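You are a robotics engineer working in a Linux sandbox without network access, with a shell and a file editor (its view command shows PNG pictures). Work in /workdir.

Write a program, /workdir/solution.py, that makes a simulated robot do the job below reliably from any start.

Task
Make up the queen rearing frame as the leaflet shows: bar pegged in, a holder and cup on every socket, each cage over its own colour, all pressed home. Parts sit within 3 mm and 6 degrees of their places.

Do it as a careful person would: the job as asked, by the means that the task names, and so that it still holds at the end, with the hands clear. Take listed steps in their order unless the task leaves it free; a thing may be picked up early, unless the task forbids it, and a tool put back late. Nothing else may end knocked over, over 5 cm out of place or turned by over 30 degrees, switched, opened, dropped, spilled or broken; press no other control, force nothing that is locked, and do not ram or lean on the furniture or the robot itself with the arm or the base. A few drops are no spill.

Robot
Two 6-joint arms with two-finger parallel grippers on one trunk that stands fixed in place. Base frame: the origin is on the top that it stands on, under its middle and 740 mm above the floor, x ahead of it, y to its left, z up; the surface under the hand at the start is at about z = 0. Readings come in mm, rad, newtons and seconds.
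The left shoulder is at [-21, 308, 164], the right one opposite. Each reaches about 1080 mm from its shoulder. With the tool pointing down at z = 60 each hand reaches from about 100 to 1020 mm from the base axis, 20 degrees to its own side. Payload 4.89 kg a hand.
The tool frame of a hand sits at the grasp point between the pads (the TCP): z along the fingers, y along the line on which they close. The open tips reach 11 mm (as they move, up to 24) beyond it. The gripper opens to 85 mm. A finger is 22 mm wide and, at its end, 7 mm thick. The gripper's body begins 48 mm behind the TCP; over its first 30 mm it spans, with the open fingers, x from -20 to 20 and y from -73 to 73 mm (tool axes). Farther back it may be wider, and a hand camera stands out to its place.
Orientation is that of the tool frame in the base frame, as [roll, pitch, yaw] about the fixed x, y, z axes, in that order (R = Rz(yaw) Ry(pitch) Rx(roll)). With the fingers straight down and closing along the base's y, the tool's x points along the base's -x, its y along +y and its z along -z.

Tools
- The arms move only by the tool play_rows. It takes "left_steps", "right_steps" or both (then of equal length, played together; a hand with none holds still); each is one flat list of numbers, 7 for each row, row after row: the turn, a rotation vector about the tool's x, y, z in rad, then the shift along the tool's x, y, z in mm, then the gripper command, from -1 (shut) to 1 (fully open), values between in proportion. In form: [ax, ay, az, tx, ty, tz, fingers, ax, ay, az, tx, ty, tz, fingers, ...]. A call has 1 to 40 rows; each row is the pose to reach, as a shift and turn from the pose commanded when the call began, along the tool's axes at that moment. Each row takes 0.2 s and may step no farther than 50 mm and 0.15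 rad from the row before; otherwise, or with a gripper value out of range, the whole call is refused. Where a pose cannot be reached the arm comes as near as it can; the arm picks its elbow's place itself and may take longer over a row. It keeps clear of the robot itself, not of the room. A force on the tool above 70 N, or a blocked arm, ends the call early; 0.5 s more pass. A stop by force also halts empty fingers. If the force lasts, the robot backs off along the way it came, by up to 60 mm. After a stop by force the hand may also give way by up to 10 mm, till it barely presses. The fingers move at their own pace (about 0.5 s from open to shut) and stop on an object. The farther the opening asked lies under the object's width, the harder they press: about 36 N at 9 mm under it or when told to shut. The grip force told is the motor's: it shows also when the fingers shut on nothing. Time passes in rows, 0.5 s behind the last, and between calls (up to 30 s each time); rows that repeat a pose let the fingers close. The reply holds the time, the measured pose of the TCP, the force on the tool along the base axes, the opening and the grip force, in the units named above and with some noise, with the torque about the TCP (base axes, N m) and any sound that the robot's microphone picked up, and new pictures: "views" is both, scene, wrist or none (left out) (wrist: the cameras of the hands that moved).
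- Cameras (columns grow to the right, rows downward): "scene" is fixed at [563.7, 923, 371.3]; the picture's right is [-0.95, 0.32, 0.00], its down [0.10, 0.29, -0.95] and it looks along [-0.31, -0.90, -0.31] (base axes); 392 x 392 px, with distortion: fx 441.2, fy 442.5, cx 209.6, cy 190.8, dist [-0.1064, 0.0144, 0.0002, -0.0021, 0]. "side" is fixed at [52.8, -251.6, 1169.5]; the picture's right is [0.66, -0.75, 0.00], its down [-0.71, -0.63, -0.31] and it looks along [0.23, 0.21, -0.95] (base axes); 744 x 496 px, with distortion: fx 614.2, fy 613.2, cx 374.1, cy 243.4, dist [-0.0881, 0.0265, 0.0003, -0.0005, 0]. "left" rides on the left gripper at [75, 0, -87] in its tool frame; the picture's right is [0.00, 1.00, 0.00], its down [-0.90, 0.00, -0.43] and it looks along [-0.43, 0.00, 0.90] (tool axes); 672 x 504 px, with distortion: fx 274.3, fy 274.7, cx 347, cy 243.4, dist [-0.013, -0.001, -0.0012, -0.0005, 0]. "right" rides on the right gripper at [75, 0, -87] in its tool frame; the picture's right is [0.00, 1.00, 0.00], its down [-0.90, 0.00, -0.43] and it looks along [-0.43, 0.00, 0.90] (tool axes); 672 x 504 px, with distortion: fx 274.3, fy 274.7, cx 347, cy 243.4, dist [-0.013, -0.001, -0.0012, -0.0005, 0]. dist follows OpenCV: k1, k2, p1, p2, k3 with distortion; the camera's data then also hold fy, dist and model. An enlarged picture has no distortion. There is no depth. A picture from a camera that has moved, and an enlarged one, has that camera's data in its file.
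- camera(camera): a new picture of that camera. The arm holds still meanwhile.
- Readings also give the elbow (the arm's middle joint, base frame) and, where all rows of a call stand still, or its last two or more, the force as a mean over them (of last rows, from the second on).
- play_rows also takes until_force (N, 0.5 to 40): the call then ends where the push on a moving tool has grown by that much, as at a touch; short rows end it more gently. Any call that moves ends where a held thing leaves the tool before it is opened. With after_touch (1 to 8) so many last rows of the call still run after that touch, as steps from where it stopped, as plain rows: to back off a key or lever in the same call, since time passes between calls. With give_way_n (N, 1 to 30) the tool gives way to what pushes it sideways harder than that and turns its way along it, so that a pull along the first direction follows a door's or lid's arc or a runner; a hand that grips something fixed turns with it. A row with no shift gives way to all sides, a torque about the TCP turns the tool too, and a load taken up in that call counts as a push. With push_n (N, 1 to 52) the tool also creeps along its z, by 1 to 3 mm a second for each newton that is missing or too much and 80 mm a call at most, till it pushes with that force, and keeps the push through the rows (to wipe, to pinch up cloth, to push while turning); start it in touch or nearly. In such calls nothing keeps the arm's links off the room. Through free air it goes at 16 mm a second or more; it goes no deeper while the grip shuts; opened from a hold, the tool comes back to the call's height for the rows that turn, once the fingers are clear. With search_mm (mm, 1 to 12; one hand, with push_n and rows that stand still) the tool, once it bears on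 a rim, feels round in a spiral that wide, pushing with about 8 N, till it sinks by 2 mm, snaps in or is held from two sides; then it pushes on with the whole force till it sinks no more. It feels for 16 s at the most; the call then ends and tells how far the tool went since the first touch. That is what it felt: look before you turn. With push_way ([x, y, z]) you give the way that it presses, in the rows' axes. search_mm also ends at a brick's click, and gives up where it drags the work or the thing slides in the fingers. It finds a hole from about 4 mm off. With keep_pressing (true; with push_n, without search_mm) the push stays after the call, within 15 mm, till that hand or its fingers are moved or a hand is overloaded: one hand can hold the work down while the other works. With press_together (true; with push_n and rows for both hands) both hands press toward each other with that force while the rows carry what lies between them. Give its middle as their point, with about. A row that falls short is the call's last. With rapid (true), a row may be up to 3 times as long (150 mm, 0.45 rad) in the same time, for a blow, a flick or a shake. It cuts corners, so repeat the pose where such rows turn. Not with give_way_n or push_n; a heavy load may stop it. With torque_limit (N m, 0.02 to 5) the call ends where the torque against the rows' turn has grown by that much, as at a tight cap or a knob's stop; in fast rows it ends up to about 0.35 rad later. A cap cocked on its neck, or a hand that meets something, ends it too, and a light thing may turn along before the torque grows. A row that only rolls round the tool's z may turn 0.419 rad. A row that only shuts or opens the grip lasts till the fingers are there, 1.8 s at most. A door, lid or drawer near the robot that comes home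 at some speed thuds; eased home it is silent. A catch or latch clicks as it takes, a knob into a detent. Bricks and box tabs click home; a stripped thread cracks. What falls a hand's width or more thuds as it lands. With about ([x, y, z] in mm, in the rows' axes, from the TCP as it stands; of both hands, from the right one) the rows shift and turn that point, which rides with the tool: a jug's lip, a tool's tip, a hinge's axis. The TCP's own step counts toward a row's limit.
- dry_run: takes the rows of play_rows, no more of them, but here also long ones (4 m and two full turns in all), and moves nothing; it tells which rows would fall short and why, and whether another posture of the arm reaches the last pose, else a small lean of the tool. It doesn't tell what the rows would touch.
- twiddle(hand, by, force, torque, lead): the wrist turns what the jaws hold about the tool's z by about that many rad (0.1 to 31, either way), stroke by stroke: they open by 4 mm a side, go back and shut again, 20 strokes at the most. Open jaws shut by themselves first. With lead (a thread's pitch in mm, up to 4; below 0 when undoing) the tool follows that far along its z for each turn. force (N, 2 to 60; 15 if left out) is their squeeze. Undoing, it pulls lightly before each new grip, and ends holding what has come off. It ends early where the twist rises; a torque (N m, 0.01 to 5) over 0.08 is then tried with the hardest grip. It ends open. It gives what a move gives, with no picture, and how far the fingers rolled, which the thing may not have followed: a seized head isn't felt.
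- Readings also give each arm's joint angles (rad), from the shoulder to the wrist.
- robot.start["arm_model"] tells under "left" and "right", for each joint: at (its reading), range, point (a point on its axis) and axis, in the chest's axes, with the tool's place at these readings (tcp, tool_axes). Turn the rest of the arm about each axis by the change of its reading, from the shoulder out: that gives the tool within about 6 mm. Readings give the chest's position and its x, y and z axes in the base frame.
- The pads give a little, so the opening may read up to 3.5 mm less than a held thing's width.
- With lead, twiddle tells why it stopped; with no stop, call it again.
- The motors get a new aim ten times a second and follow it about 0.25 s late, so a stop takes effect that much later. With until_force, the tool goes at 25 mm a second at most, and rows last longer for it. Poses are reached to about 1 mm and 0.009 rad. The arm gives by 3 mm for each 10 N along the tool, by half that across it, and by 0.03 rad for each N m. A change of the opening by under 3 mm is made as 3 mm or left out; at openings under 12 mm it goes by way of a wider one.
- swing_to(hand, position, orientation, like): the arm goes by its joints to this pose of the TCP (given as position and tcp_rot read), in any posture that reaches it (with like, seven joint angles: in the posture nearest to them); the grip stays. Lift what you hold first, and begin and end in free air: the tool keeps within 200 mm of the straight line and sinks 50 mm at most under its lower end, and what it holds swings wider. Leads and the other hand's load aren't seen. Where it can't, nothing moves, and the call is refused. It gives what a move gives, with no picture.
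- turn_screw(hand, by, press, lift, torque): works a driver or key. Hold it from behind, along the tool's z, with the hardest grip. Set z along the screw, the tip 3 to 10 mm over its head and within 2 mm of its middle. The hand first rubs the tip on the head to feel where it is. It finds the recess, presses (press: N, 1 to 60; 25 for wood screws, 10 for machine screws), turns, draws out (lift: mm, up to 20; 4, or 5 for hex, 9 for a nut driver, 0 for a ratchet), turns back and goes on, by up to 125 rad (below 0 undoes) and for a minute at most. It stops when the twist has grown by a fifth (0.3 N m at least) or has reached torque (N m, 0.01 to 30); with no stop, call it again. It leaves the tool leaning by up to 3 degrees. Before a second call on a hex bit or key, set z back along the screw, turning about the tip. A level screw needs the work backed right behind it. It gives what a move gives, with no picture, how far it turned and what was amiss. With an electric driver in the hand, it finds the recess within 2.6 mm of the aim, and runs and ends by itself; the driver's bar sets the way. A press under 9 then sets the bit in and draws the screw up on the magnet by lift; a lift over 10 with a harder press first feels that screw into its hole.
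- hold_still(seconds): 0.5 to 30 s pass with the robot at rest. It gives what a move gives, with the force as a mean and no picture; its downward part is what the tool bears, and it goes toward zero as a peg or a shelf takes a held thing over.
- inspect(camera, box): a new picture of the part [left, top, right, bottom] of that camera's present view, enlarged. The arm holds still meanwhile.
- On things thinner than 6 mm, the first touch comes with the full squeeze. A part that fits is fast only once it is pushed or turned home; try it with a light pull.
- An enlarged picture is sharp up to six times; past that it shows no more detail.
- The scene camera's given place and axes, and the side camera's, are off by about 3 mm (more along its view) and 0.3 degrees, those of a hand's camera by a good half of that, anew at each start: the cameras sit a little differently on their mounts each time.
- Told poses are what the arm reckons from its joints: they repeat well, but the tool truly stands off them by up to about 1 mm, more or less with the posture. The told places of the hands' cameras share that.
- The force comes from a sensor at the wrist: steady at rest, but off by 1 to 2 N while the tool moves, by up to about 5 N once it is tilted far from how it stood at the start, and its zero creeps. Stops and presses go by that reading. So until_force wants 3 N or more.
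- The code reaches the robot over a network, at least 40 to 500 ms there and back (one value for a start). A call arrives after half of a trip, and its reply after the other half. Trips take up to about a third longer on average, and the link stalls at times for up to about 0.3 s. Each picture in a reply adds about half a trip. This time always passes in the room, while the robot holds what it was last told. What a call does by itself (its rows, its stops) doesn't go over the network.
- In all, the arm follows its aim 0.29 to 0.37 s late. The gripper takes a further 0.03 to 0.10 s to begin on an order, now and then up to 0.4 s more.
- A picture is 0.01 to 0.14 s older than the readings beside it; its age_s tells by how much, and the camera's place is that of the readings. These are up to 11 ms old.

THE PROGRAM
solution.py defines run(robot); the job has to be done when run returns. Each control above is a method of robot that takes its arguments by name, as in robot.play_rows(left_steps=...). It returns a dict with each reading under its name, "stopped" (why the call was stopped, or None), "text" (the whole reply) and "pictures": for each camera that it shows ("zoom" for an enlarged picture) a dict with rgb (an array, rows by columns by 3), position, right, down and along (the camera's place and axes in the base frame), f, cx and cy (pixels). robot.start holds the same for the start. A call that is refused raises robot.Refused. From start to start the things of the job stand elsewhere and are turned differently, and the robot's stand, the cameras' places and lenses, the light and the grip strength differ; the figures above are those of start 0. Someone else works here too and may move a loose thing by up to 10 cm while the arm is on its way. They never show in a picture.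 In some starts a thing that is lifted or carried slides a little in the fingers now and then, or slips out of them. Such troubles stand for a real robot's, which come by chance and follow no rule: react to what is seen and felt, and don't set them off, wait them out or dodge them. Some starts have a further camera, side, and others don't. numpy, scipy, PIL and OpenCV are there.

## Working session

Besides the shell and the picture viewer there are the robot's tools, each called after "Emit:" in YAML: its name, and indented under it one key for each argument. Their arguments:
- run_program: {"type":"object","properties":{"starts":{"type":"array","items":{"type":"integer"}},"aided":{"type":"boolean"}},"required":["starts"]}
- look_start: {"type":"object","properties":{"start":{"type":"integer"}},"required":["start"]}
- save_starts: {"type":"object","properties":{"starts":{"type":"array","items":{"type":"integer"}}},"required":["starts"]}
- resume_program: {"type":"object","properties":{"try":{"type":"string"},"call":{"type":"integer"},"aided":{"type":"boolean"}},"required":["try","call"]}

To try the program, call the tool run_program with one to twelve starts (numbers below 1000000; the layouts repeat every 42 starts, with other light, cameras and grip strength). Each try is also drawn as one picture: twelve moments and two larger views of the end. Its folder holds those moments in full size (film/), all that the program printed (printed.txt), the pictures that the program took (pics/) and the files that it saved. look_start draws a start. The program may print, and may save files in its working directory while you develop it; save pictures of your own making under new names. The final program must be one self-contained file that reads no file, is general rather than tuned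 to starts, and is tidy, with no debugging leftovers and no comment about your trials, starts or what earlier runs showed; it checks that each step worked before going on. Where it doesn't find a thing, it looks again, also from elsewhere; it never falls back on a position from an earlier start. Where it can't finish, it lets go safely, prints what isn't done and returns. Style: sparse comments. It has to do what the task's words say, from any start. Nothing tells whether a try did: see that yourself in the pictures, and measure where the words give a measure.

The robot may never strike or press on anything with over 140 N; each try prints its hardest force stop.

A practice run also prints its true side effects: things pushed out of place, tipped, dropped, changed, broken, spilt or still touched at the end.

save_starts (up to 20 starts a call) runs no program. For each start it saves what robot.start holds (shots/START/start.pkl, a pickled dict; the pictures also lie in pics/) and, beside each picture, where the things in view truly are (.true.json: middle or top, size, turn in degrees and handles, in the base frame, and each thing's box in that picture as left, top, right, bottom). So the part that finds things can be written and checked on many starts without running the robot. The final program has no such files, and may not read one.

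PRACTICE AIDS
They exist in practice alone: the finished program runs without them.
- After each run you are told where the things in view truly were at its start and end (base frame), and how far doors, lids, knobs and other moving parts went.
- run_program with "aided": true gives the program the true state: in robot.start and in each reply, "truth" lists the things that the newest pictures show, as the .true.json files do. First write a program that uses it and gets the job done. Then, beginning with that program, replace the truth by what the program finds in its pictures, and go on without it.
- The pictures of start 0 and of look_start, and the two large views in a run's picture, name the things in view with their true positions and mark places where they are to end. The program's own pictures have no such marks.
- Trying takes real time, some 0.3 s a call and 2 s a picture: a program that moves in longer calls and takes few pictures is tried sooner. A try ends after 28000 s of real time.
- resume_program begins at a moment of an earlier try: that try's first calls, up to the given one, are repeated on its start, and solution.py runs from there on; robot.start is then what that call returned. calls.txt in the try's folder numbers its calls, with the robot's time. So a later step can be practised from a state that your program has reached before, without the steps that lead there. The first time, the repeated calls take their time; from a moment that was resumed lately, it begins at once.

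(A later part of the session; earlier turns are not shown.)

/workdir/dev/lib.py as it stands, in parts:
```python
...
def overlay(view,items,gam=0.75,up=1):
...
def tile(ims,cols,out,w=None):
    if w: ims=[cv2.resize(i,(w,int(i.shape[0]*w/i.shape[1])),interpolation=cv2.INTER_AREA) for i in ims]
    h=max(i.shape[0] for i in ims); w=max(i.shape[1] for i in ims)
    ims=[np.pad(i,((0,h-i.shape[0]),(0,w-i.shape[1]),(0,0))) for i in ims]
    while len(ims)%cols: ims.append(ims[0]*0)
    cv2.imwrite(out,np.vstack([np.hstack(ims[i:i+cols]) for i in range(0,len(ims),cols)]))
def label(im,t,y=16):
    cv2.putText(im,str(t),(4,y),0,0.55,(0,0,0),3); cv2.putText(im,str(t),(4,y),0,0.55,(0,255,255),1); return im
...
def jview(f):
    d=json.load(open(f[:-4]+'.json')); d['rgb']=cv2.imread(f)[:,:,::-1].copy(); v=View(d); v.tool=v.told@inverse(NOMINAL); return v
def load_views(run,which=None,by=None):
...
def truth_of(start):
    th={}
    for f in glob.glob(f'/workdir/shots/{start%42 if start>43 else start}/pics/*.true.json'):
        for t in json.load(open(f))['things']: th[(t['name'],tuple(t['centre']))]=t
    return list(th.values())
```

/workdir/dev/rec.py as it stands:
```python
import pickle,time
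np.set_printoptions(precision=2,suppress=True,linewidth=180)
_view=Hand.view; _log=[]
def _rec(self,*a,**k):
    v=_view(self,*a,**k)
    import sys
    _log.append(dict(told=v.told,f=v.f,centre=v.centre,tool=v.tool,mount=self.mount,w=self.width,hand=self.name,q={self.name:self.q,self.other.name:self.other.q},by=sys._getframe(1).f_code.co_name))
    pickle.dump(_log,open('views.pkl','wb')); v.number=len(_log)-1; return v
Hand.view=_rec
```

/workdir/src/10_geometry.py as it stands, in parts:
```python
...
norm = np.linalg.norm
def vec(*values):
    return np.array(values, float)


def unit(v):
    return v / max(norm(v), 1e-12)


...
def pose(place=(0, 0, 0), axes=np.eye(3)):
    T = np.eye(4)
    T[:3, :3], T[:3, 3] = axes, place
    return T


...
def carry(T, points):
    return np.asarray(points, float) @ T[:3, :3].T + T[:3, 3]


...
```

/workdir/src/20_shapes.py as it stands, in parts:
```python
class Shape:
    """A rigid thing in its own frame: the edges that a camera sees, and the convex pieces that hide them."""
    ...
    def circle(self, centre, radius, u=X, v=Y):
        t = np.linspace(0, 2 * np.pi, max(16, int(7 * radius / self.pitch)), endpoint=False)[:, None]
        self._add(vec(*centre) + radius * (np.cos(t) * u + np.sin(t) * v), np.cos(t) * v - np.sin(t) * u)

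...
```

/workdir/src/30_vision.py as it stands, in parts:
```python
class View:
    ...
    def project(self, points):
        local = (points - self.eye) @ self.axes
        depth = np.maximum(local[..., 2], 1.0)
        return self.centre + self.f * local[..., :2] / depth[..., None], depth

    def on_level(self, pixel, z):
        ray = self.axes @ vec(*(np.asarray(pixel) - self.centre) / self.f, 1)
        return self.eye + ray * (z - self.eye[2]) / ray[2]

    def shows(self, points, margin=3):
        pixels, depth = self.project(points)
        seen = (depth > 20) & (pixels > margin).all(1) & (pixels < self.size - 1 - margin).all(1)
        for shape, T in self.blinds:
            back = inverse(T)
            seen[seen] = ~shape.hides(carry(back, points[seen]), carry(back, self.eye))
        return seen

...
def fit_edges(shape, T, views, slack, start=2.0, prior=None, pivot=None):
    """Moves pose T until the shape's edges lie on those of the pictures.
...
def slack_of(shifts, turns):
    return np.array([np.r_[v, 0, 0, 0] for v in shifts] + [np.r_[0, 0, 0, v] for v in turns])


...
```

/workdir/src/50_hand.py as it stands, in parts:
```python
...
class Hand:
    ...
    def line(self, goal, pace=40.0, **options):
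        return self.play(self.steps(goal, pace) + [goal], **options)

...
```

Emit:
run_program:
  starts: [0,2,8,10,12,15,25,31,37,38]
  aided: true

```text
start 0: the program ran to its end; ended at 43 s after 41 calls; force stops 0; side effects: none; picture: runs/018_start0/film.png
truly, at the start (base frame, mm): rearing frame middle [426.0, 26.0, 41.0], turned -93.0 degrees; cell bar middle [465.0, 335.0, 19.0], turned -90.0 degrees; locking peg middle [359.0, 218.0, 15.0], turned -66.0 degrees; locking peg middle [363.0, 399.0, 15.0], turned 93.0 degrees; cell cup middle [363.0, -285.0, 17.0], turned 75.0 degrees; cell cup middle [495.0, -372.0, 17.0], turned -14.0 degrees; cell cup middle [418.0, -333.0, 17.0], turned 64.0 degrees; cell cup middle [397.0, -287.0, 17.0], turned 36.0 degrees; cell cup middle [339.0, -169.0, 17.0], turned -104.0 degrees; cup holder middle [298.0, 412.0, 16.0], turned 66.0 degrees; queen cage middle [498.0, -259.0, 20.0], turned -166.0 degrees; cup holder middle [178.0, 407.0, 8.0], turned -113.0 degrees; queen cage middle [222.0, -428.0, 11.0], turned -124.0 degrees; cup holder middle [293.0, 257.0, 16.0], turned 12.0 degrees; queen cage middle [501.0, -167.0, 20.0], turned -99.0 degrees; cup holder middle [219.0, 232.0, 8.0], turned -172.0 degrees
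truly, at the end (base frame, mm): rearing frame middle [426.0, 26.0, 41.0], turned -93.0 degrees; cell bar middle [465.0, 335.0, 19.0], turned -90.0 degrees; locking peg middle [359.0, 218.0, 15.0], turned -66.0 degrees; locking peg middle [363.0, 399.0, 15.0], turned 93.0 degrees; cell cup middle [363.0, -285.0, 17.0], turned 75.0 degrees; cell cup middle [495.0, -372.0, 17.0], turned -14.0 degrees; cell cup middle [418.0, -333.0, 17.0], turned 64.0 degrees; cell cup middle [397.0, -287.0, 17.0], turned 36.0 degrees; cell cup middle [339.0, -169.0, 17.0], turned -104.0 degrees; cup holder middle [298.0, 412.0, 16.0], turned 66.0 degrees; queen cage middle [498.0, -259.0, 20.0], turned -166.0 degrees; cup holder middle [178.0, 407.0, 8.0], turned -113.0 degrees; queen cage middle [222.0, -428.0, 11.0], turned -124.0 degrees; cup holder middle [293.0, 257.0, 16.0], turned 12.0 degrees; queen cage middle [501.0, -167.0, 20.0], turned -99.0 degrees; cup holder middle [219.0, 232.0, 8.0], turned -172.0 degrees

start 2: the program ran to its end; ended at 54 s after 41 calls; force stops 0; side effects: none; picture: runs/018_start2/film.png
truly, at the start (base frame, mm): rearing frame middle [309.0, 125.0, 41.0], turned 41.0 degrees; cell bar middle [465.0, 435.0, 19.0], turned -90.0 degrees; locking peg middle [357.0, 347.0, 15.0], turned -149.0 degrees; locking peg middle [351.0, 588.0, 10.0], turned -32.0 degrees; cell cup middle [474.0, -174.0, 17.0], turned 72.0 degrees; cell cup middle [495.0, -98.0, 17.0], turned 115.0 degrees; cell cup middle [352.0, -323.0, 9.0], turned -143.0 degrees; cell cup middle [534.0, -184.0, 9.0], turned -128.0 degrees; cell cup middle [375.0, -112.0, 17.0], turned 22.0 degrees; cup holder middle [212.0, 558.0, 8.0], turned 175.0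 degrees; queen cage middle [481.0, -298.0, 20.0], turned 166.0 degrees; cup holder middle [228.0, 517.0, 11.0], turned 134.0 degrees; queen cage middle [488.0, -132.0, 20.0], turned -118.0 degrees; cup holder middle [247.0, 385.0, 16.0], turned 36.0 degrees; queen cage middle [363.0, -64.0, 20.0], turned -139.0 degrees; cup holder middle [255.0, 420.0, 16.0], turned 115.0 degrees
truly, at the end (base frame, mm): rearing frame middle [309.0, 125.0, 41.0], turned 41.0 degrees; cell bar middle [465.0, 435.0, 19.0], turned -90.0 degrees; locking peg middle [357.0, 347.0, 15.0], turned -149.0 degrees; locking peg middle [351.0, 588.0, 10.0], turned -32.0 degrees; cell cup middle [474.0, -174.0, 17.0], turned 72.0 degrees; cell cup middle [495.0, -98.0, 17.0], turned 115.0 degrees; cell cup middle [352.0, -323.0, 9.0], turned -143.0 degrees; cell cup middle [534.0, -184.0, 9.0], turned -128.0 degrees; cell cup middle [375.0, -112.0, 17.0], turned 22.0 degrees; cup holder middle [212.0, 558.0, 8.0], turned 175.0 degrees; queen cage middle [481.0, -298.0, 20.0], turned 166.0 degrees; cup holder middle [228.0, 517.0, 11.0], turned 134.0 degrees; queen cage middle [488.0, -132.0, 20.0], turned -118.0 degrees; cup holder middle [247.0, 385.0, 16.0], turned 36.0 degrees; queen cage middle [363.0, -64.0, 20.0], turned -139.0 degrees; cup holder middle [255.0, 420.0, 16.0], turned 115.0 degrees

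start 8: the program ran to its end; ended at 41 s after 41 calls; force stops 0; side effects: none; picture: runs/018_start8/film.png
truly, at the start (base frame, mm): rearing frame middle [254.0, -15.0, 41.0], turned 11.0 degrees; cell bar middle [449.0, 297.0, 19.0], turned 86.0 degrees; locking peg middle [370.0, 446.0, 15.0], turned 180.0 degrees; locking peg middle [307.0, 209.0, 15.0], turned -18.0 degrees; cell cup middle [324.0, -223.0, 17.0], turned 116.0 degrees; cell cup middle [503.0, -291.0, 9.0], turned 78.0 degrees; cell cup middle [457.0, -326.0, 17.0], turned -34.0 degrees; cell cup middle [447.0, -276.0, 17.0], turned 116.0 degrees; cell cup middle [549.0, -225.0, 9.0], turned 71.0 degrees; cup holder middle [210.0, 468.0, 16.0], turned -5.0 degrees; queen cage middle [318.0, -343.0, 20.0], turned 175.0 degrees; cup holder middle [173.0, 366.0, 8.0], turned 45.0 degrees; queen cage middle [520.0, -214.0, 12.0], turned -156.0 degrees; cup holder middle [189.0, 299.0, 16.0], turned -54.0 degrees; queen cage middle [446.0, -54.0, 12.0], turned 72.0 degrees; cup holder middle [109.0, 226.0, 8.0], turned 63.0 degrees
truly, at the end (base frame, mm): rearing frame middle [254.0, -15.0, 41.0], turned 11.0 degrees; cell bar middle [449.0, 297.0, 19.0], turned 86.0 degrees; locking peg middle [370.0, 446.0, 15.0], turned 180.0 degrees; locking peg middle [307.0, 209.0, 15.0], turned -18.0 degrees; cell cup middle [324.0, -223.0, 17.0], turned 116.0 degrees; cell cup middle [503.0, -291.0, 9.0], turned 78.0 degrees; cell cup middle [457.0, -326.0, 17.0], turned -34.0 degrees; cell cup middle [447.0, -276.0, 17.0], turned 116.0 degrees; cell cup middle [549.0, -225.0, 9.0], turned 71.0 degrees; cup holder middle [210.0, 468.0, 16.0], turned -5.0 degrees;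 queen cage middle [318.0, -343.0, 20.0], turned 175.0 degrees; cup holder middle [173.0, 366.0, 8.0], turned 45.0 degrees; queen cage middle [520.0, -214.0, 12.0], turned -156.0 degrees; cup holder middle [189.0, 299.0, 16.0], turned -54.0 degrees; queen cage middle [446.0, -54.0, 12.0], turned 72.0 degrees; cup holder middle [109.0, 226.0, 8.0], turned 63.0 degrees

start 10: the program ran to its end; ended at 56 s after 41 calls; force stops 0; side effects: none; picture: runs/018_start10/film.png
truly, at the start (base frame, mm): rearing frame middle [328.0, 158.0, 41.0], turned 178.0 degrees; cell bar middle [527.0, 525.0, 19.0], turned 106.0 degrees; locking peg middle [368.0, 556.0, 15.0], turned 170.0 degrees; locking peg middle [427.0, 368.0, 15.0], turned 39.0 degrees; cell cup middle [308.0, -3.0, 6.0], turned -1.0 degrees; cell cup middle [364.0, -183.0, 17.0], turned -78.0 degrees; cell cup middle [387.0, -221.0, 17.0], turned 43.0 degrees; cell cup middle [321.0, -311.0, 17.0], turned 124.0 degrees; cell cup middle [493.0, -323.0, 9.0], turned -32.0 degrees; cup holder middle [246.0, 569.0, 16.0], turned 83.0 degrees; queen cage middle [428.0, -297.0, 20.0], turned 160.0 degrees; cup holder middle [283.0, 457.0, 16.0], turned -162.0 degrees; queen cage middle [517.0, -223.0, 20.0], turned 117.0 degrees; cup holder middle [194.0, 319.0, 8.0], turned 167.0 degrees; queen cage middle [356.0, -85.0, 20.0], turned 88.0 degrees; cup holder middle [249.0, 359.0, 16.0], turned 7.0 degrees
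truly, at the end (base frame, mm): rearing frame middle [328.0, 158.0, 41.0], turned 178.0 degrees; cell bar middle [527.0, 525.0, 19.0], turned 106.0 degrees; locking peg middle [368.0, 556.0, 15.0], turned 170.0 degrees; locking peg middle [427.0, 368.0, 15.0], turned 39.0 degrees; cell cup middle [308.0, -3.0, 6.0], turned -1.0 degrees; cell cup middle [364.0, -183.0, 17.0], turned -78.0 degrees; cell cup middle [387.0, -221.0, 17.0], turned 43.0 degrees; cell cup middle [321.0, -311.0, 17.0], turned 124.0 degrees; cell cup middle [493.0, -323.0, 9.0], turned -32.0 degrees; cup holder middle [246.0, 569.0, 16.0], turned 83.0 degrees; queen cage middle [428.0, -297.0, 20.0], turned 160.0 degrees; cup holder middle [283.0, 457.0, 16.0], turned -162.0 degrees; queen cage middle [517.0, -223.0, 20.0], turned 117.0 degrees; cup holder middle [194.0, 319.0, 8.0], turned 167.0 degrees; queen cage middle [356.0, -85.0, 20.0], turned 88.0 degrees; cup holder middle [249.0, 359.0, 16.0], turned 7.0 degrees

start 12: the program ran to its end; ended at 48 s after 41 calls; force stops 0; side effects: none; picture: runs/018_start12/film.png
truly, at the start (base frame, mm): rearing frame middle [369.0, 121.0, 41.0], turned 176.0 degrees; cell bar middle [531.0, 503.0, 18.0], turned -76.0 degrees; locking peg middle [365.0, 364.0, 15.0], turned 180.0 degrees; locking peg middle [350.0, 553.0, 15.0], turned -85.0 degrees; cell cup middle [351.0, -56.0, 17.0], turned -162.0 degrees; cell cup middle [570.0, -149.0, 6.0], turned 119.0 degrees; cell cup middle [311.0, -107.0, 17.0], turned 67.0 degrees; cell cup middle [462.0, -206.0, 17.0], turned 98.0 degrees; cell cup middle [385.0, -245.0, 17.0], turned -167.0 degrees; cup holder middle [258.0, 544.0, 16.0], turned -45.0 degrees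; queen cage middle [497.0, -363.0, 12.0], turned 121.0 degrees; cup holder middle [175.0, 492.0, 8.0], turned -152.0 degrees; queen cage middle [501.0, -202.0, 20.0], turned 175.0 degrees; cup holder middle [261.0, 273.0, 11.0], turned -92.0 degrees; queen cage middle [403.0, -77.0, 20.0], turned 148.0 degrees; cup holder middle [272.0, 426.0, 16.0], turned -43.0 degrees
truly, at the end (base frame, mm): rearing frame middle [369.0, 121.0, 41.0], turned 176.0 degrees; cell bar middle [531.0, 503.0, 18.0], turned -76.0 degrees; locking peg middle [365.0, 364.0, 15.0], turned 180.0 degrees; locking peg middle [350.0, 553.0, 15.0], turned -85.0 degrees; cell cup middle [351.0, -56.0, 17.0], turned -162.0 degrees; cell cup middle [570.0, -149.0, 6.0], turned 119.0 degrees; cell cup middle [311.0, -107.0, 17.0], turned 67.0 degrees; cell cup middle [462.0, -206.0, 17.0], turned 98.0 degrees; cell cup middle [385.0, -245.0, 17.0], turned -167.0 degrees; cup holder middle [258.0, 544.0, 16.0], turned -45.0 degrees; queen cage middle [497.0, -363.0, 12.0], turned 121.0 degrees; cup holder middle [175.0, 492.0, 8.0], turned -152.0 degrees; queen cage middle [501.0, -202.0, 20.0], turned 175.0 degrees; cup holder middle [261.0, 273.0, 11.0], turned -92.0 degrees; queen cage middle [403.0, -77.0, 20.0], turned 148.0 degrees; cup holder middle [272.0, 426.0, 16.0], turned -43.0 degrees

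start 15: the program ran to its end; ended at 39 s after 41 calls; force stops 0; side effects: none; picture: runs/018_start15/film.png
truly, at the start (base frame, mm): rearing frame middle [300.0, -67.0, 41.0], turned -39.0 degrees; cell bar middle [518.0, 324.0, 19.0], turned -72.0 degrees; locking peg middle [291.0, 398.0, 9.0], turned 2.0 degrees; locking peg middle [392.0, 236.0, 15.0], turned 1.0 degrees; cell cup middle [310.0, -457.0, 17.0], turned -118.0 degrees; cell cup middle [476.0, -481.0, 17.0], turned 105.0 degrees; cell cup middle [454.0, -393.0, 17.0], turned 168.0 degrees; cell cup middle [510.0, -505.0, 17.0], turned 152.0 degrees; cell cup middle [408.0, -370.0, 17.0], turned -44.0 degrees; cup holder middle [256.0, 257.0, 16.0], turned -123.0 degrees; queen cage middle [339.0, -525.0, 17.0], turned -3.0 degrees; cup holder middle [108.0, 282.0, 8.0], turned -122.0 degrees; queen cage middle [498.0, -398.0, 20.0], turned 92.0 degrees; cup holder middle [150.0, 143.0, 8.0], turned -167.0 degrees; queen cage middle [497.0, -40.0, 12.0], turned 81.0 degrees; cup holder middle [206.0, 157.0, 8.0], turned -65.0 degrees
truly, at the end (base frame, mm): rearing frame middle [300.0, -67.0, 41.0], turned -39.0 degrees; cell bar middle [518.0, 324.0, 19.0], turned -72.0 degrees; locking peg middle [291.0, 398.0, 9.0], turned 2.0 degrees; locking peg middle [392.0, 236.0, 15.0], turned 1.0 degrees; cell cup middle [310.0, -457.0, 17.0], turned -118.0 degrees; cell cup middle [476.0, -481.0, 17.0], turned 105.0 degrees; cell cup middle [454.0, -393.0, 17.0], turned 168.0 degrees; cell cup middle [510.0, -505.0, 17.0], turned 152.0 degrees; cell cup middle [408.0, -370.0, 17.0], turned -44.0 degrees; cup holder middle [256.0, 257.0, 16.0], turned -123.0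 degrees; queen cage middle [339.0, -525.0, 17.0], turned -3.0 degrees; cup holder middle [108.0, 282.0, 8.0], turned -122.0 degrees; queen cage middle [498.0, -398.0, 20.0], turned 92.0 degrees; cup holder middle [150.0, 143.0, 8.0], turned -167.0 degrees; queen cage middle [497.0, -40.0, 12.0], turned 81.0 degrees; cup holder middle [206.0, 157.0, 8.0], turned -65.0 degrees

start 25: the program ran to its end; ended at 35 s after 41 calls; force stops 0; side effects: none; picture: runs/018_start25/film.png
truly, at the start (base frame, mm): rearing frame middle [317.0, -115.0, 41.0], turned 163.0 degrees; cell bar middle [404.0, 182.0, 19.0], turned -90.0 degrees; locking peg middle [336.0, 287.0, 15.0], turned -45.0 degrees; locking peg middle [350.0, 164.0, 15.0], turned -179.0 degrees; cell cup middle [321.0, -413.0, 17.0], turned 73.0 degrees; cell cup middle [388.0, -457.0, 17.0], turned 168.0 degrees; cell cup middle [297.0, -320.0, 17.0], turned 114.0 degrees; cell cup middle [458.0, -396.0, 17.0], turned 50.0 degrees; cell cup middle [451.0, -530.0, 17.0], turned 15.0 degrees; cup holder middle [182.0, 283.0, 16.0], turned 179.0 degrees; queen cage middle [306.0, -555.0, 20.0], turned -11.0 degrees; cup holder middle [85.0, 265.0, 8.0], turned 2.0 degrees; queen cage middle [252.0, -293.0, 20.0], turned -159.0 degrees; cup holder middle [240.0, 11.0, 8.0], turned -18.0 degrees; queen cage middle [380.0, -286.0, 20.0], turned 15.0 degrees; cup holder middle [231.0, 54.0, 16.0], turned -95.0 degrees
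truly, at the end (base frame, mm): rearing frame middle [317.0, -115.0, 41.0], turned 163.0 degrees; cell bar middle [404.0, 182.0, 19.0], turned -90.0 degrees; locking peg middle [336.0, 287.0, 15.0], turned -45.0 degrees; locking peg middle [350.0, 164.0, 15.0], turned -179.0 degrees; cell cup middle [321.0, -413.0, 17.0], turned 73.0 degrees; cell cup middle [388.0, -457.0, 17.0], turned 168.0 degrees; cell cup middle [297.0, -320.0, 17.0], turned 114.0 degrees; cell cup middle [458.0, -396.0, 17.0], turned 50.0 degrees; cell cup middle [451.0, -530.0, 17.0], turned 15.0 degrees; cup holder middle [182.0, 283.0, 16.0], turned 179.0 degrees; queen cage middle [306.0, -555.0, 20.0], turned -11.0 degrees; cup holder middle [85.0, 265.0, 8.0], turned 2.0 degrees; queen cage middle [252.0, -293.0, 20.0], turned -159.0 degrees; cup holder middle [240.0, 11.0, 8.0], turned -18.0 degrees; queen cage middle [380.0, -286.0, 20.0], turned 15.0 degrees; cup holder middle [231.0, 54.0, 16.0], turned -95.0 degrees

start 31: the program ran to its end; ended at 37 s after 41 calls; force stops 0; side effects: none; picture: runs/018_start31/film.png
truly, at the start (base frame, mm): rearing frame middle [353.0, 23.0, 41.0], turned 44.0 degrees; cell bar middle [468.0, 349.0, 19.0], turned -171.0 degrees; locking peg middle [350.0, 472.0, 12.0], turned 125.0 degrees; locking peg middle [438.0, 290.0, 15.0], turned -107.0 degrees; cell cup middle [339.0, -362.0, 17.0], turned -152.0 degrees; cell cup middle [311.0, -151.0, 17.0], turned -7.0 degrees; cell cup middle [309.0, -407.0, 17.0], turned -85.0 degrees; cell cup middle [413.0, -447.0, 9.0], turned -33.0 degrees; cell cup middle [416.0, -324.0, 17.0], turned 92.0 degrees; cup holder middle [261.0, 415.0, 16.0], turned -48.0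 degrees; queen cage middle [467.0, -271.0, 20.0], turned -44.0 degrees; cup holder middle [244.0, 352.0, 16.0], turned -8.0 degrees; queen cage middle [389.0, -377.0, 20.0], turned 140.0 degrees; cup holder middle [116.0, 263.0, 8.0], turned 106.0 degrees; queen cage middle [372.0, -183.0, 20.0], turned -129.0 degrees; cup holder middle [278.0, 267.0, 16.0], turned 35.0 degrees
truly, at the end (base frame, mm): rearing frame middle [353.0, 23.0, 41.0], turned 44.0 degrees; cell bar middle [468.0, 349.0, 19.0], turned -171.0 degrees; locking peg middle [350.0, 472.0, 12.0], turned 125.0 degrees; locking peg middle [438.0, 290.0, 15.0], turned -107.0 degrees; cell cup middle [339.0, -362.0, 17.0], turned -152.0 degrees; cell cup middle [311.0, -151.0, 17.0], turned -7.0 degrees; cell cup middle [309.0, -407.0, 17.0], turned -85.0 degrees; cell cup middle [413.0, -447.0, 9.0], turned -33.0 degrees; cell cup middle [416.0, -324.0, 17.0], turned 92.0 degrees; cup holder middle [261.0, 415.0, 16.0], turned -48.0 degrees; queen cage middle [467.0, -271.0, 20.0], turned -44.0 degrees; cup holder middle [244.0, 352.0, 16.0], turned -8.0 degrees; queen cage middle [389.0, -377.0, 20.0], turned 140.0 degrees; cup holder middle [116.0, 263.0, 8.0], turned 106.0 degrees; queen cage middle [372.0, -183.0, 20.0], turned -129.0 degrees; cup holder middle [278.0, 267.0, 16.0], turned 35.0 degrees

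start 37: the program ran to its end; ended at 44 s after 41 calls; force stops 0; side effects: none; picture: runs/018_start37/film.png
truly, at the start (base frame, mm): rearing frame middle [412.0, 138.0, 41.0], turned -91.0 degrees; cell bar middle [392.0, 587.0, 11.0], turned -1.0 degrees; locking peg middle [523.0, 488.0, 15.0], turned -44.0 degrees; locking peg middle [413.0, 429.0, 15.0], turned 146.0 degrees; cell cup middle [378.0, -269.0, 17.0], turned 97.0 degrees; cell cup middle [304.0, -148.0, 17.0], turned -117.0 degrees; cell cup middle [339.0, -105.0, 17.0], turned -45.0 degrees; cell cup middle [484.0, -295.0, 17.0], turned -131.0 degrees; cell cup middle [240.0, -354.0, 6.0], turned 24.0 degrees; cup holder middle [208.0, 529.0, 8.0], turned -32.0 degrees; queen cage middle [482.0, -238.0, 20.0], turned 154.0 degrees; cup holder middle [192.0, 482.0, 8.0], turned 40.0 degrees; queen cage middle [498.0, -180.0, 20.0], turned 153.0 degrees; cup holder middle [135.0, 293.0, 8.0], turned 26.0 degrees; queen cage middle [371.0, -55.0, 20.0], turned 68.0 degrees; cup holder middle [253.0, 325.0, 16.0], turned 91.0 degrees
truly, at the end (base frame, mm): rearing frame middle [412.0, 138.0, 41.0], turned -91.0 degrees; cell bar middle [392.0, 587.0, 11.0], turned -1.0 degrees; locking peg middle [523.0, 488.0, 15.0], turned -44.0 degrees; locking peg middle [413.0, 429.0, 15.0], turned 146.0 degrees; cell cup middle [378.0, -269.0, 17.0], turned 97.0 degrees; cell cup middle [304.0, -148.0, 17.0], turned -117.0 degrees; cell cup middle [339.0, -105.0, 17.0], turned -45.0 degrees; cell cup middle [484.0, -295.0, 17.0], turned -131.0 degrees; cell cup middle [240.0, -354.0, 6.0], turned 24.0 degrees; cup holder middle [208.0, 529.0, 8.0], turned -32.0 degrees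; queen cage middle [482.0, -238.0, 20.0], turned 154.0 degrees; cup holder middle [192.0, 482.0, 8.0], turned 40.0 degrees; queen cage middle [498.0, -180.0, 20.0], turned 153.0 degrees; cup holder middle [135.0, 293.0, 8.0], turned 26.0 degrees; queen cage middle [371.0, -55.0, 20.0], turned 68.0 degrees; cup holder middle [253.0, 325.0, 16.0], turned 91.0 degrees

start 38: the program ran to its end; ended at 39 s after 41 calls; force stops 0; side effects: none; picture: runs/018_start38/film.png
truly, at the start (base frame, mm): rearing frame middle [355.0, 167.0, 41.0], turned 9.0 degrees; cell bar middle [518.0, 490.0, 19.0], turned -116.0 degrees; locking peg middle [407.0, 551.0, 15.0], turned 118.0 degrees; locking peg middle [407.0, 371.0, 15.0], turned 153.0 degrees; cell cup middle [278.0, -346.0, 6.0], turned 156.0 degrees; cell cup middle [524.0, -302.0, 17.0], turned 116.0 degrees; cell cup middle [480.0, -260.0, 17.0], turned -158.0 degrees; cell cup middle [301.0, -259.0, 17.0], turned -60.0 degrees; cell cup middle [491.0, -116.0, 17.0], turned -32.0 degrees; cup holder middle [248.0, 498.0, 16.0], turned -105.0 degrees; queen cage middle [366.0, -232.0, 20.0], turned -53.0 degrees; cup holder middle [173.0, 487.0, 8.0], turned 75.0 degrees; queen cage middle [509.0, -179.0, 19.0], turned 96.0 degrees; cup holder middle [226.0, 355.0, 10.0], turned -175.0 degrees; queen cage middle [463.0, -8.0, 16.0], turned 147.0 degrees; cup holder middle [256.0, 274.0, 8.0], turned 172.0 degrees
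truly, at the end (base frame, mm): rearing frame middle [355.0, 167.0, 41.0], turned 9.0 degrees; cell bar middle [518.0, 490.0, 19.0], turned -116.0 degrees; locking peg middle [407.0, 551.0, 15.0], turned 118.0 degrees; locking peg middle [407.0, 371.0, 15.0], turned 153.0 degrees; cell cup middle [278.0, -346.0, 6.0], turned 156.0 degrees; cell cup middle [524.0, -302.0, 17.0], turned 116.0 degrees; cell cup middle [480.0, -260.0, 17.0], turned -158.0 degrees; cell cup middle [301.0, -259.0, 17.0], turned -60.0 degrees; cell cup middle [491.0, -116.0, 17.0], turned -32.0 degrees; cup holder middle [248.0, 498.0, 16.0], turned -105.0 degrees; queen cage middle [366.0, -232.0, 20.0], turned -53.0 degrees; cup holder middle [173.0, 487.0, 8.0], turned 75.0 degrees; queen cage middle [509.0, -179.0, 19.0], turned 96.0 degrees; cup holder middle [226.0, 355.0, 10.0], turned -175.0 degrees; queen cage middle [463.0, -8.0, 16.0], turned 147.0 degrees; cup holder middle [256.0, 274.0, 8.0], turned 172.0 degrees
```

```bash
cd /workdir
cat > tmp/mos.py <<'EOF'
import sys; sys.path.insert(0,'dev')
from lib import *
def mosaic(vs,z,x0,x1,y0,y1,res):
    xs,ys=np.arange(x1,x0,-res),np.arange(y1,y0,-res)
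    P=np.stack([*np.meshgrid(xs,ys,indexing='ij'),np.full((len(xs),len(ys)),z)],-1).astype('f4')
    best=np.zeros(P.shape[:2]); out=np.zeros(P.shape,'u1')
    for v in vs:
        px,d=v.project(P); im=cv2.remap(v.rgb,px.astype('f4'),None,cv2.INTER_LINEAR)
        ok=v.shows(P[::4,::4].reshape(-1,3)).reshape(P[::4,::4].shape[:2]); ok=cv2.resize(cv2.erode(ok.astype('u1'),np.ones((5,5))),P.shape[1::-1],interpolation=0)>0
        r=norm(P-v.eye,axis=2); w=ok*(v.f/r)**0.5*((v.eye[2]-z)/r)**3
        out[w>best]=im[w>best]; best=np.maximum(best,w)
    return out[:,:,::-1].copy()
if __name__=='__main__':
    ims=[]
    for s in sys.argv[1:]:
        ims.append(label(mosaic(load_views(f'runs/018_start{s}'),8,-60,760,-720,720,1.6),s))
    tile(ims,2,'tmp/a.png')
EOF
python tmp/mos.py 0 2 8 10 12 15
```

```text
(no output)
```

View /workdir/tmp/a.png

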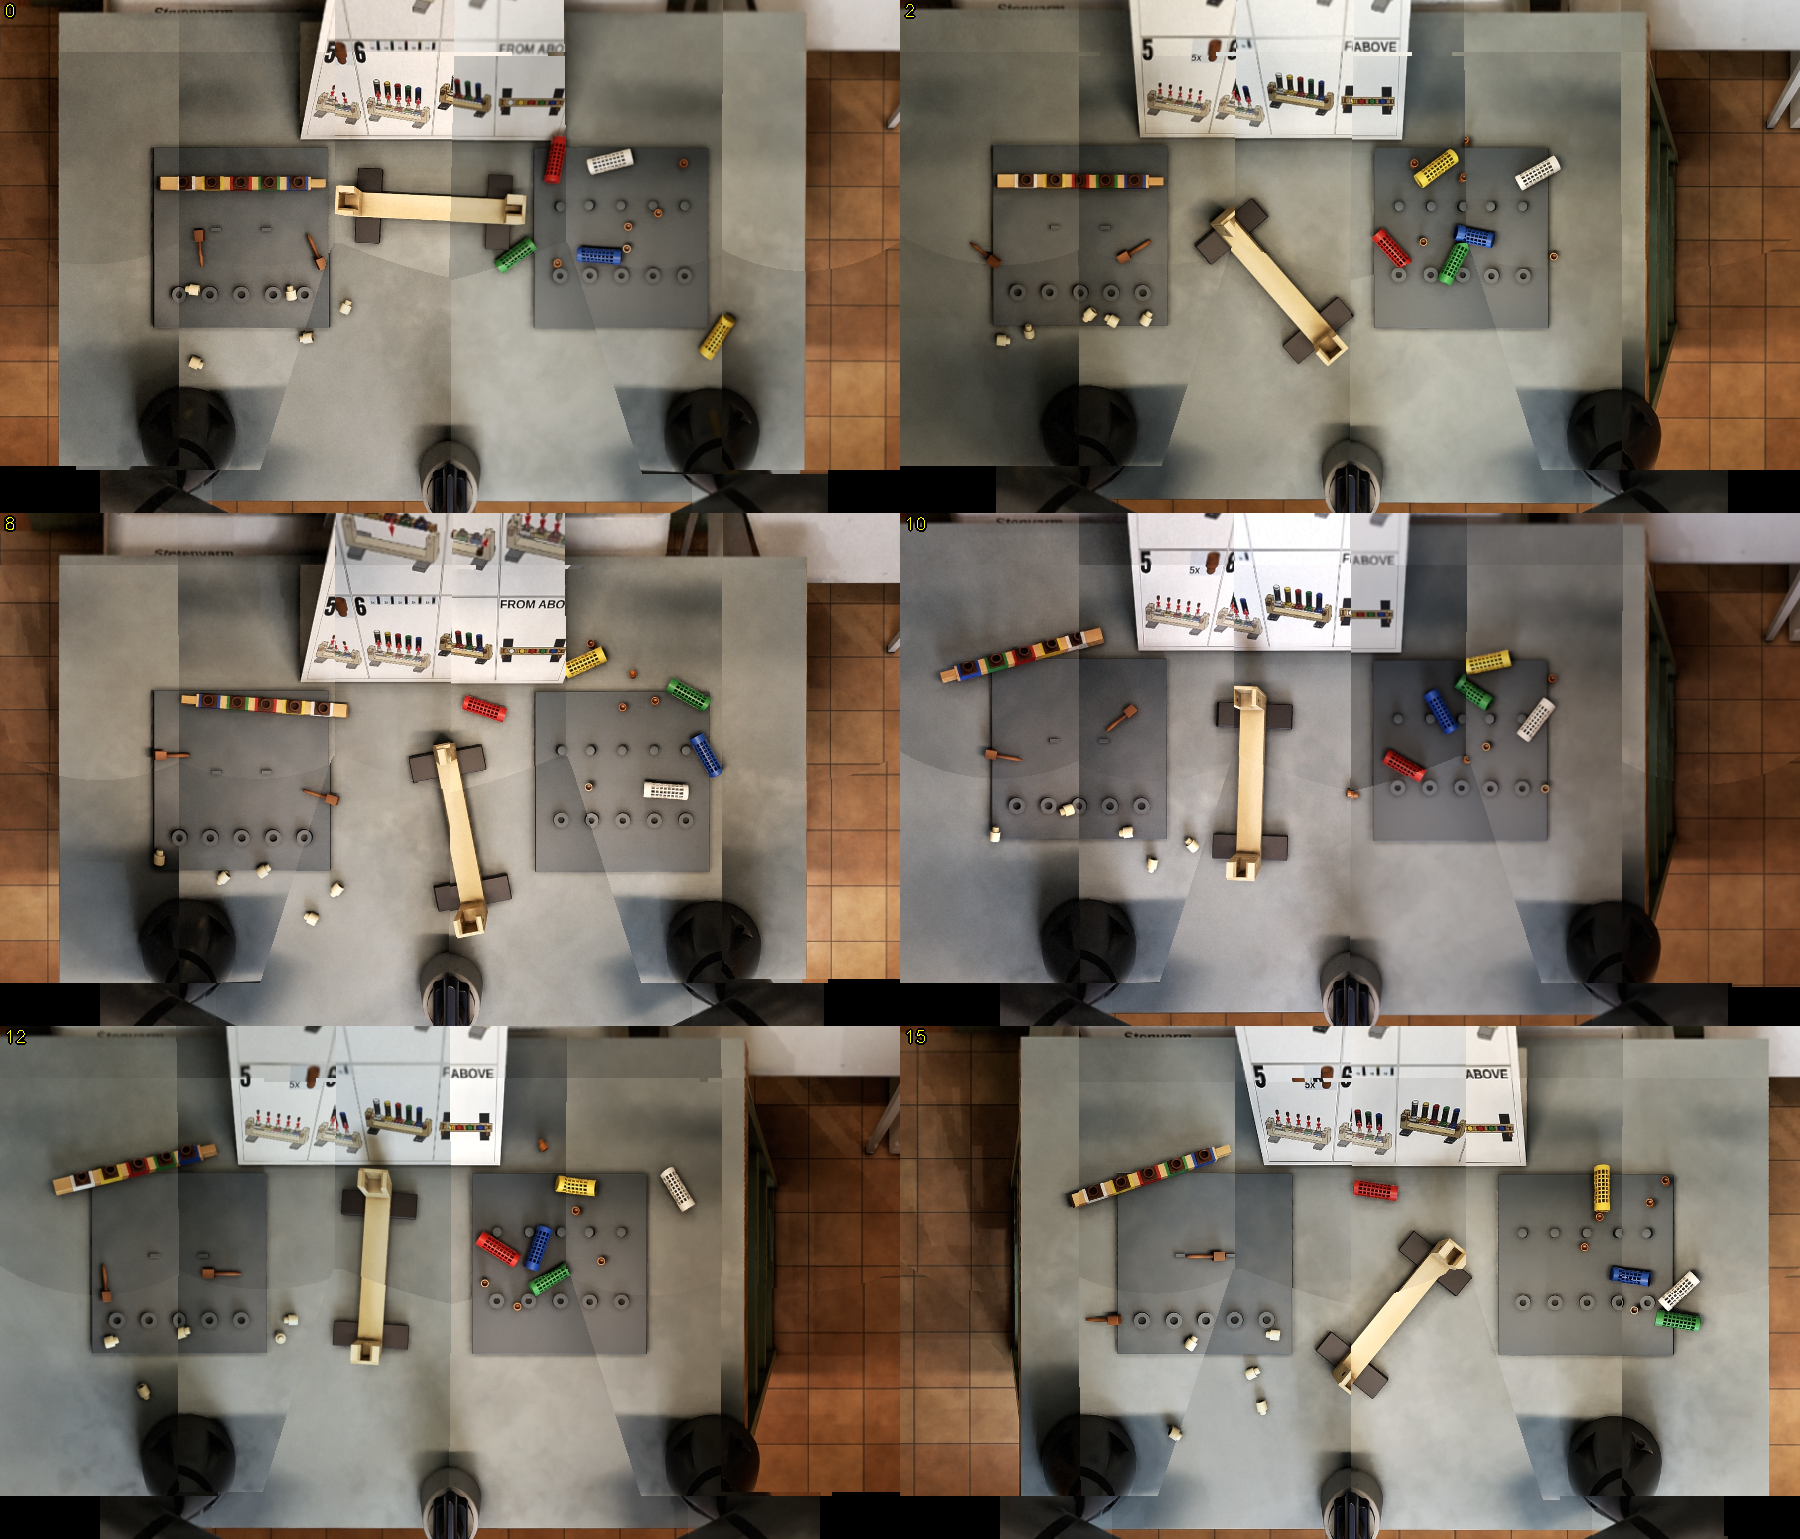

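```bash
cd /workdir && cat > tmp/m2.py <<'EOF'
import sys; sys.path.insert(0,'tmp')
from mos import *
vs=load_views('runs/018_start0')+[]
def ring(c,rs,z):
    s=Shape(1.0)
    for r in rs: s.circle((0,0,0),r)
    best=max((fit_edges(s,pose((*c,z+dz)),vs,slack_of(np.eye(3)*4,[]),3.0) for dz in(-2,0,2)),key=lambda t:t[1]); return best
def px(u,v): return 760-1.6*v,720-1.6*u
for nm,us,v,rs in [('Lring',(179,210,241,272,304),294,None),('Rring',(560,591,622,653,685),275,None),('stud',(560,591,622,653,685),206,0)]:
    for u in us:
        o=[]
        for r in ([12,12.5,13,13.5,14] if rs is None else [6,6.5,7,7.5,8,8.5,9]):
            T,q=ring(px(u,v),[r],15); o.append((round(q,2),r,T[:3,3].round(1)))
        print(nm,*max(o,key=lambda t:t[0]))
def edge(a,b):
    s=Shape(3.0); c=(vec(*a)+b)/2; s.line(a-c,b-c); d=unit(vec(*b)-a); n=unit(np.cross(d,Z)); m=np.cross(d,n)
    T,q=fit_edges(s,pose(c),vs,slack_of([5*n,3*m],[0.02*Z,0.02*n]),5.0); print(a,b,'->',carry(T,a-c),carry(T,b-c),round(q,2))
for y0,y1 in((193,474),(-415,-135)):
    edge((524,y0+10,8),(524,y1-10,8)); edge((236,y0+10,8),(236,y1-10,8)); edge((246,y0,8),(514,y0,8)); edge((246,y1,8),(514,y1,8))
edge((0,626,0),(700,626,0)); edge((0,-570,0),(700,-570,0)); edge((740,-500,0),(740,600,0)); edge((-40,-300,0),(-40,300,0)); edge((538,-170,0),(538,230,0))
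ims=[mosaic(vs,8,230,530,185,485,0.45),mosaic(vs,8,230,530,-425,-125,0.45)]
tile(ims+[overlay(vs[0],[]),overlay(vs[6],[])],2,'tmp/a.png')
EOF
python tmp/m2.py
```

```text
Lring 0.71 12.5 [290.3 434.5  13.2]
Lring 0.71 12.5 [290.4 384.6  13.5]
Lring 0.68 12.5 [290.4 334.6  13.5]
Lring 0.74 12.5 [290.4 284.4  13.7]
Lring 0.65 12.5 [290.5 234.7  14.1]
Rring 0.48 12 [ 320.6 -175.1   14.9]
Rring 0.44 12 [ 319.8 -224.6   14.4]
Rring 0.43 12 [ 319.6 -274.4   13.3]
Rring 0.43 12 [ 319.2 -324.2   12.7]
Rring 0.41 12 [ 319.2 -374.5   11.7]
stud 0.55 6 [ 430.4 -175.    16.6]
stud 0.54 6 [ 430.2 -224.5   17.4]
stud 0.54 6 [ 430.5 -274.6   17.3]
stud 0.53 6.5 [ 430.2 -324.6   17.3]
stud 0.46 6 [ 430.3 -374.1   15.7]
(524, 203, 8) (524, 464, 8) -> [526.25 203.     8.06] [525.8  464.     7.76] 0.65
(236, 203, 8) (236, 464, 8) -> [235.8  203.01   8.17] [235.61 463.99   5.89] 0.65
(246, 193, 8) (514, 193, 8) -> [246.   193.05   3.65] [514.   193.27   4.01] 0.75
(246, 474, 8) (514, 474, 8) -> [246.   473.81   6.62] [514.   474.     8.07] 0.78
(524, -405, 8) (524, -145, 8) -> [ 525.66 -405.      8.12] [ 524.46 -145.      7.56] 0.5
(236, -405, 8) (236, -145, 8) -> [ 232.81 -404.99    3.49] [ 234.29 -145.01    1.72] 0.54
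(246, -415, 8) (514, -415, 8) -> [ 246.   -413.97    8.25] [ 514.   -413.68    7.69] 0.68
(246, -135, 8) (514, -135, 8) -> [ 246.   -134.96    8.09] [ 514.   -134.88    7.11] 0.62
(0, 626, 0) (700, 626, 0) -> [  0.   627.89  -2.45] [700.   628.75  -1.63] 0.93
(0, -570, 0) (700, -570, 0) -> [   0.01 -566.36   -1.8 ] [ 699.99 -570.23   -4.68] 0.8
(740, -500, 0) (740, 600, 0) -> [ 745.9  -500.      1.74] [745.41 600.     1.9 ] 0.33
(-40, -300, 0) (-40, 300, 0) -> [ -46.47 -300.      2.09] [-45.52 300.     1.42] 0.77
(538, -170, 0) (538, 230, 0) -> [ 540.19 -170.     -1.  ] [541.07 230.    -0.78] 0.83
```

View /workdir/tmp/a.png

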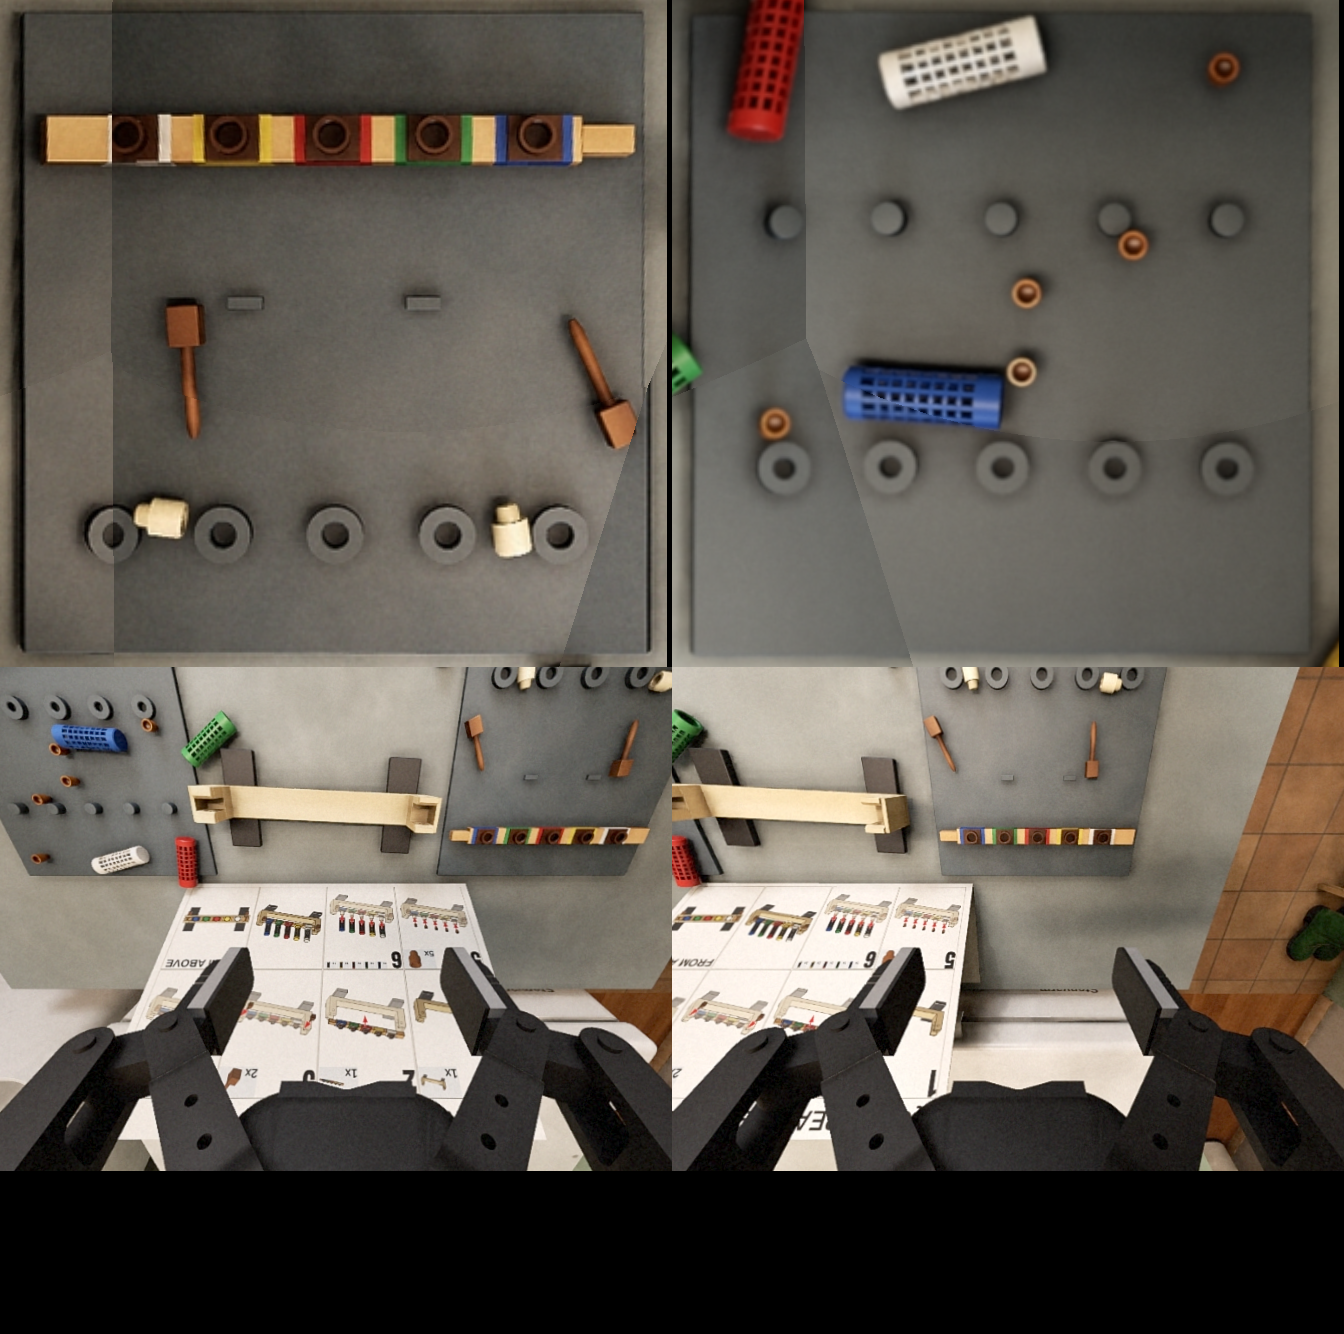

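```bash
cd /workdir && cat > tmp/m3.py <<'EOF'
import sys; sys.path.insert(0,'tmp')
from mos import *
vs=load_views('runs/018_start0')
def tri(obs):
    A=np.zeros((3,3)); b=np.zeros(3)
    for v,p in obs:
        d=unit(v.on_level(p,0)-v.eye); M=np.eye(3)-np.outer(d,d); A+=M; b+=M@v.eye
    return np.linalg.solve(A,b)
def onplane_y(v,p,y):
    d=v.on_level(p,0)-v.eye; return v.eye+d*(y-v.eye[1])/d[1]
print(onplane_y(vs[0],(545,473),239.7),onplane_y(vs[0],(466,217),239.7),onplane_y(vs[0],(93,473),-180.3))
sv=jview('shots/0/pics/000_scene.png')
def lines(v,segs):
    im=overlay(v,[],up=2 if v is sv else 1); k=2 if v is sv else 1
    for a,b in segs:
        p=v.project(np.array([a,b],float))[0]*k; cv2.line(im,tuple(p[0].astype(int)),tuple(p[1].astype(int)),(0,255,0),1)
    return im
top=onplane_y(vs[0],(545,473),239.7); x,z=top[0],top[2]
segs=[((540.5,y,0),(x,y,z)) for y in(239.7,-180.3)]+[((x,239.7,z),(x,-180.3,z))]+[((x,y,z),(x,y,0)) for y in(239.7,-180.3)]
tile([lines(v,segs) for v in (sv,vs[8],vs[4],vs[20])],2,'tmp/a.png')
EOF
python tmp/m3.py
```

```text
[691.37 239.7  263.51] [538.9  239.7    7.58] [ 703.95 -180.3   257.88]
```

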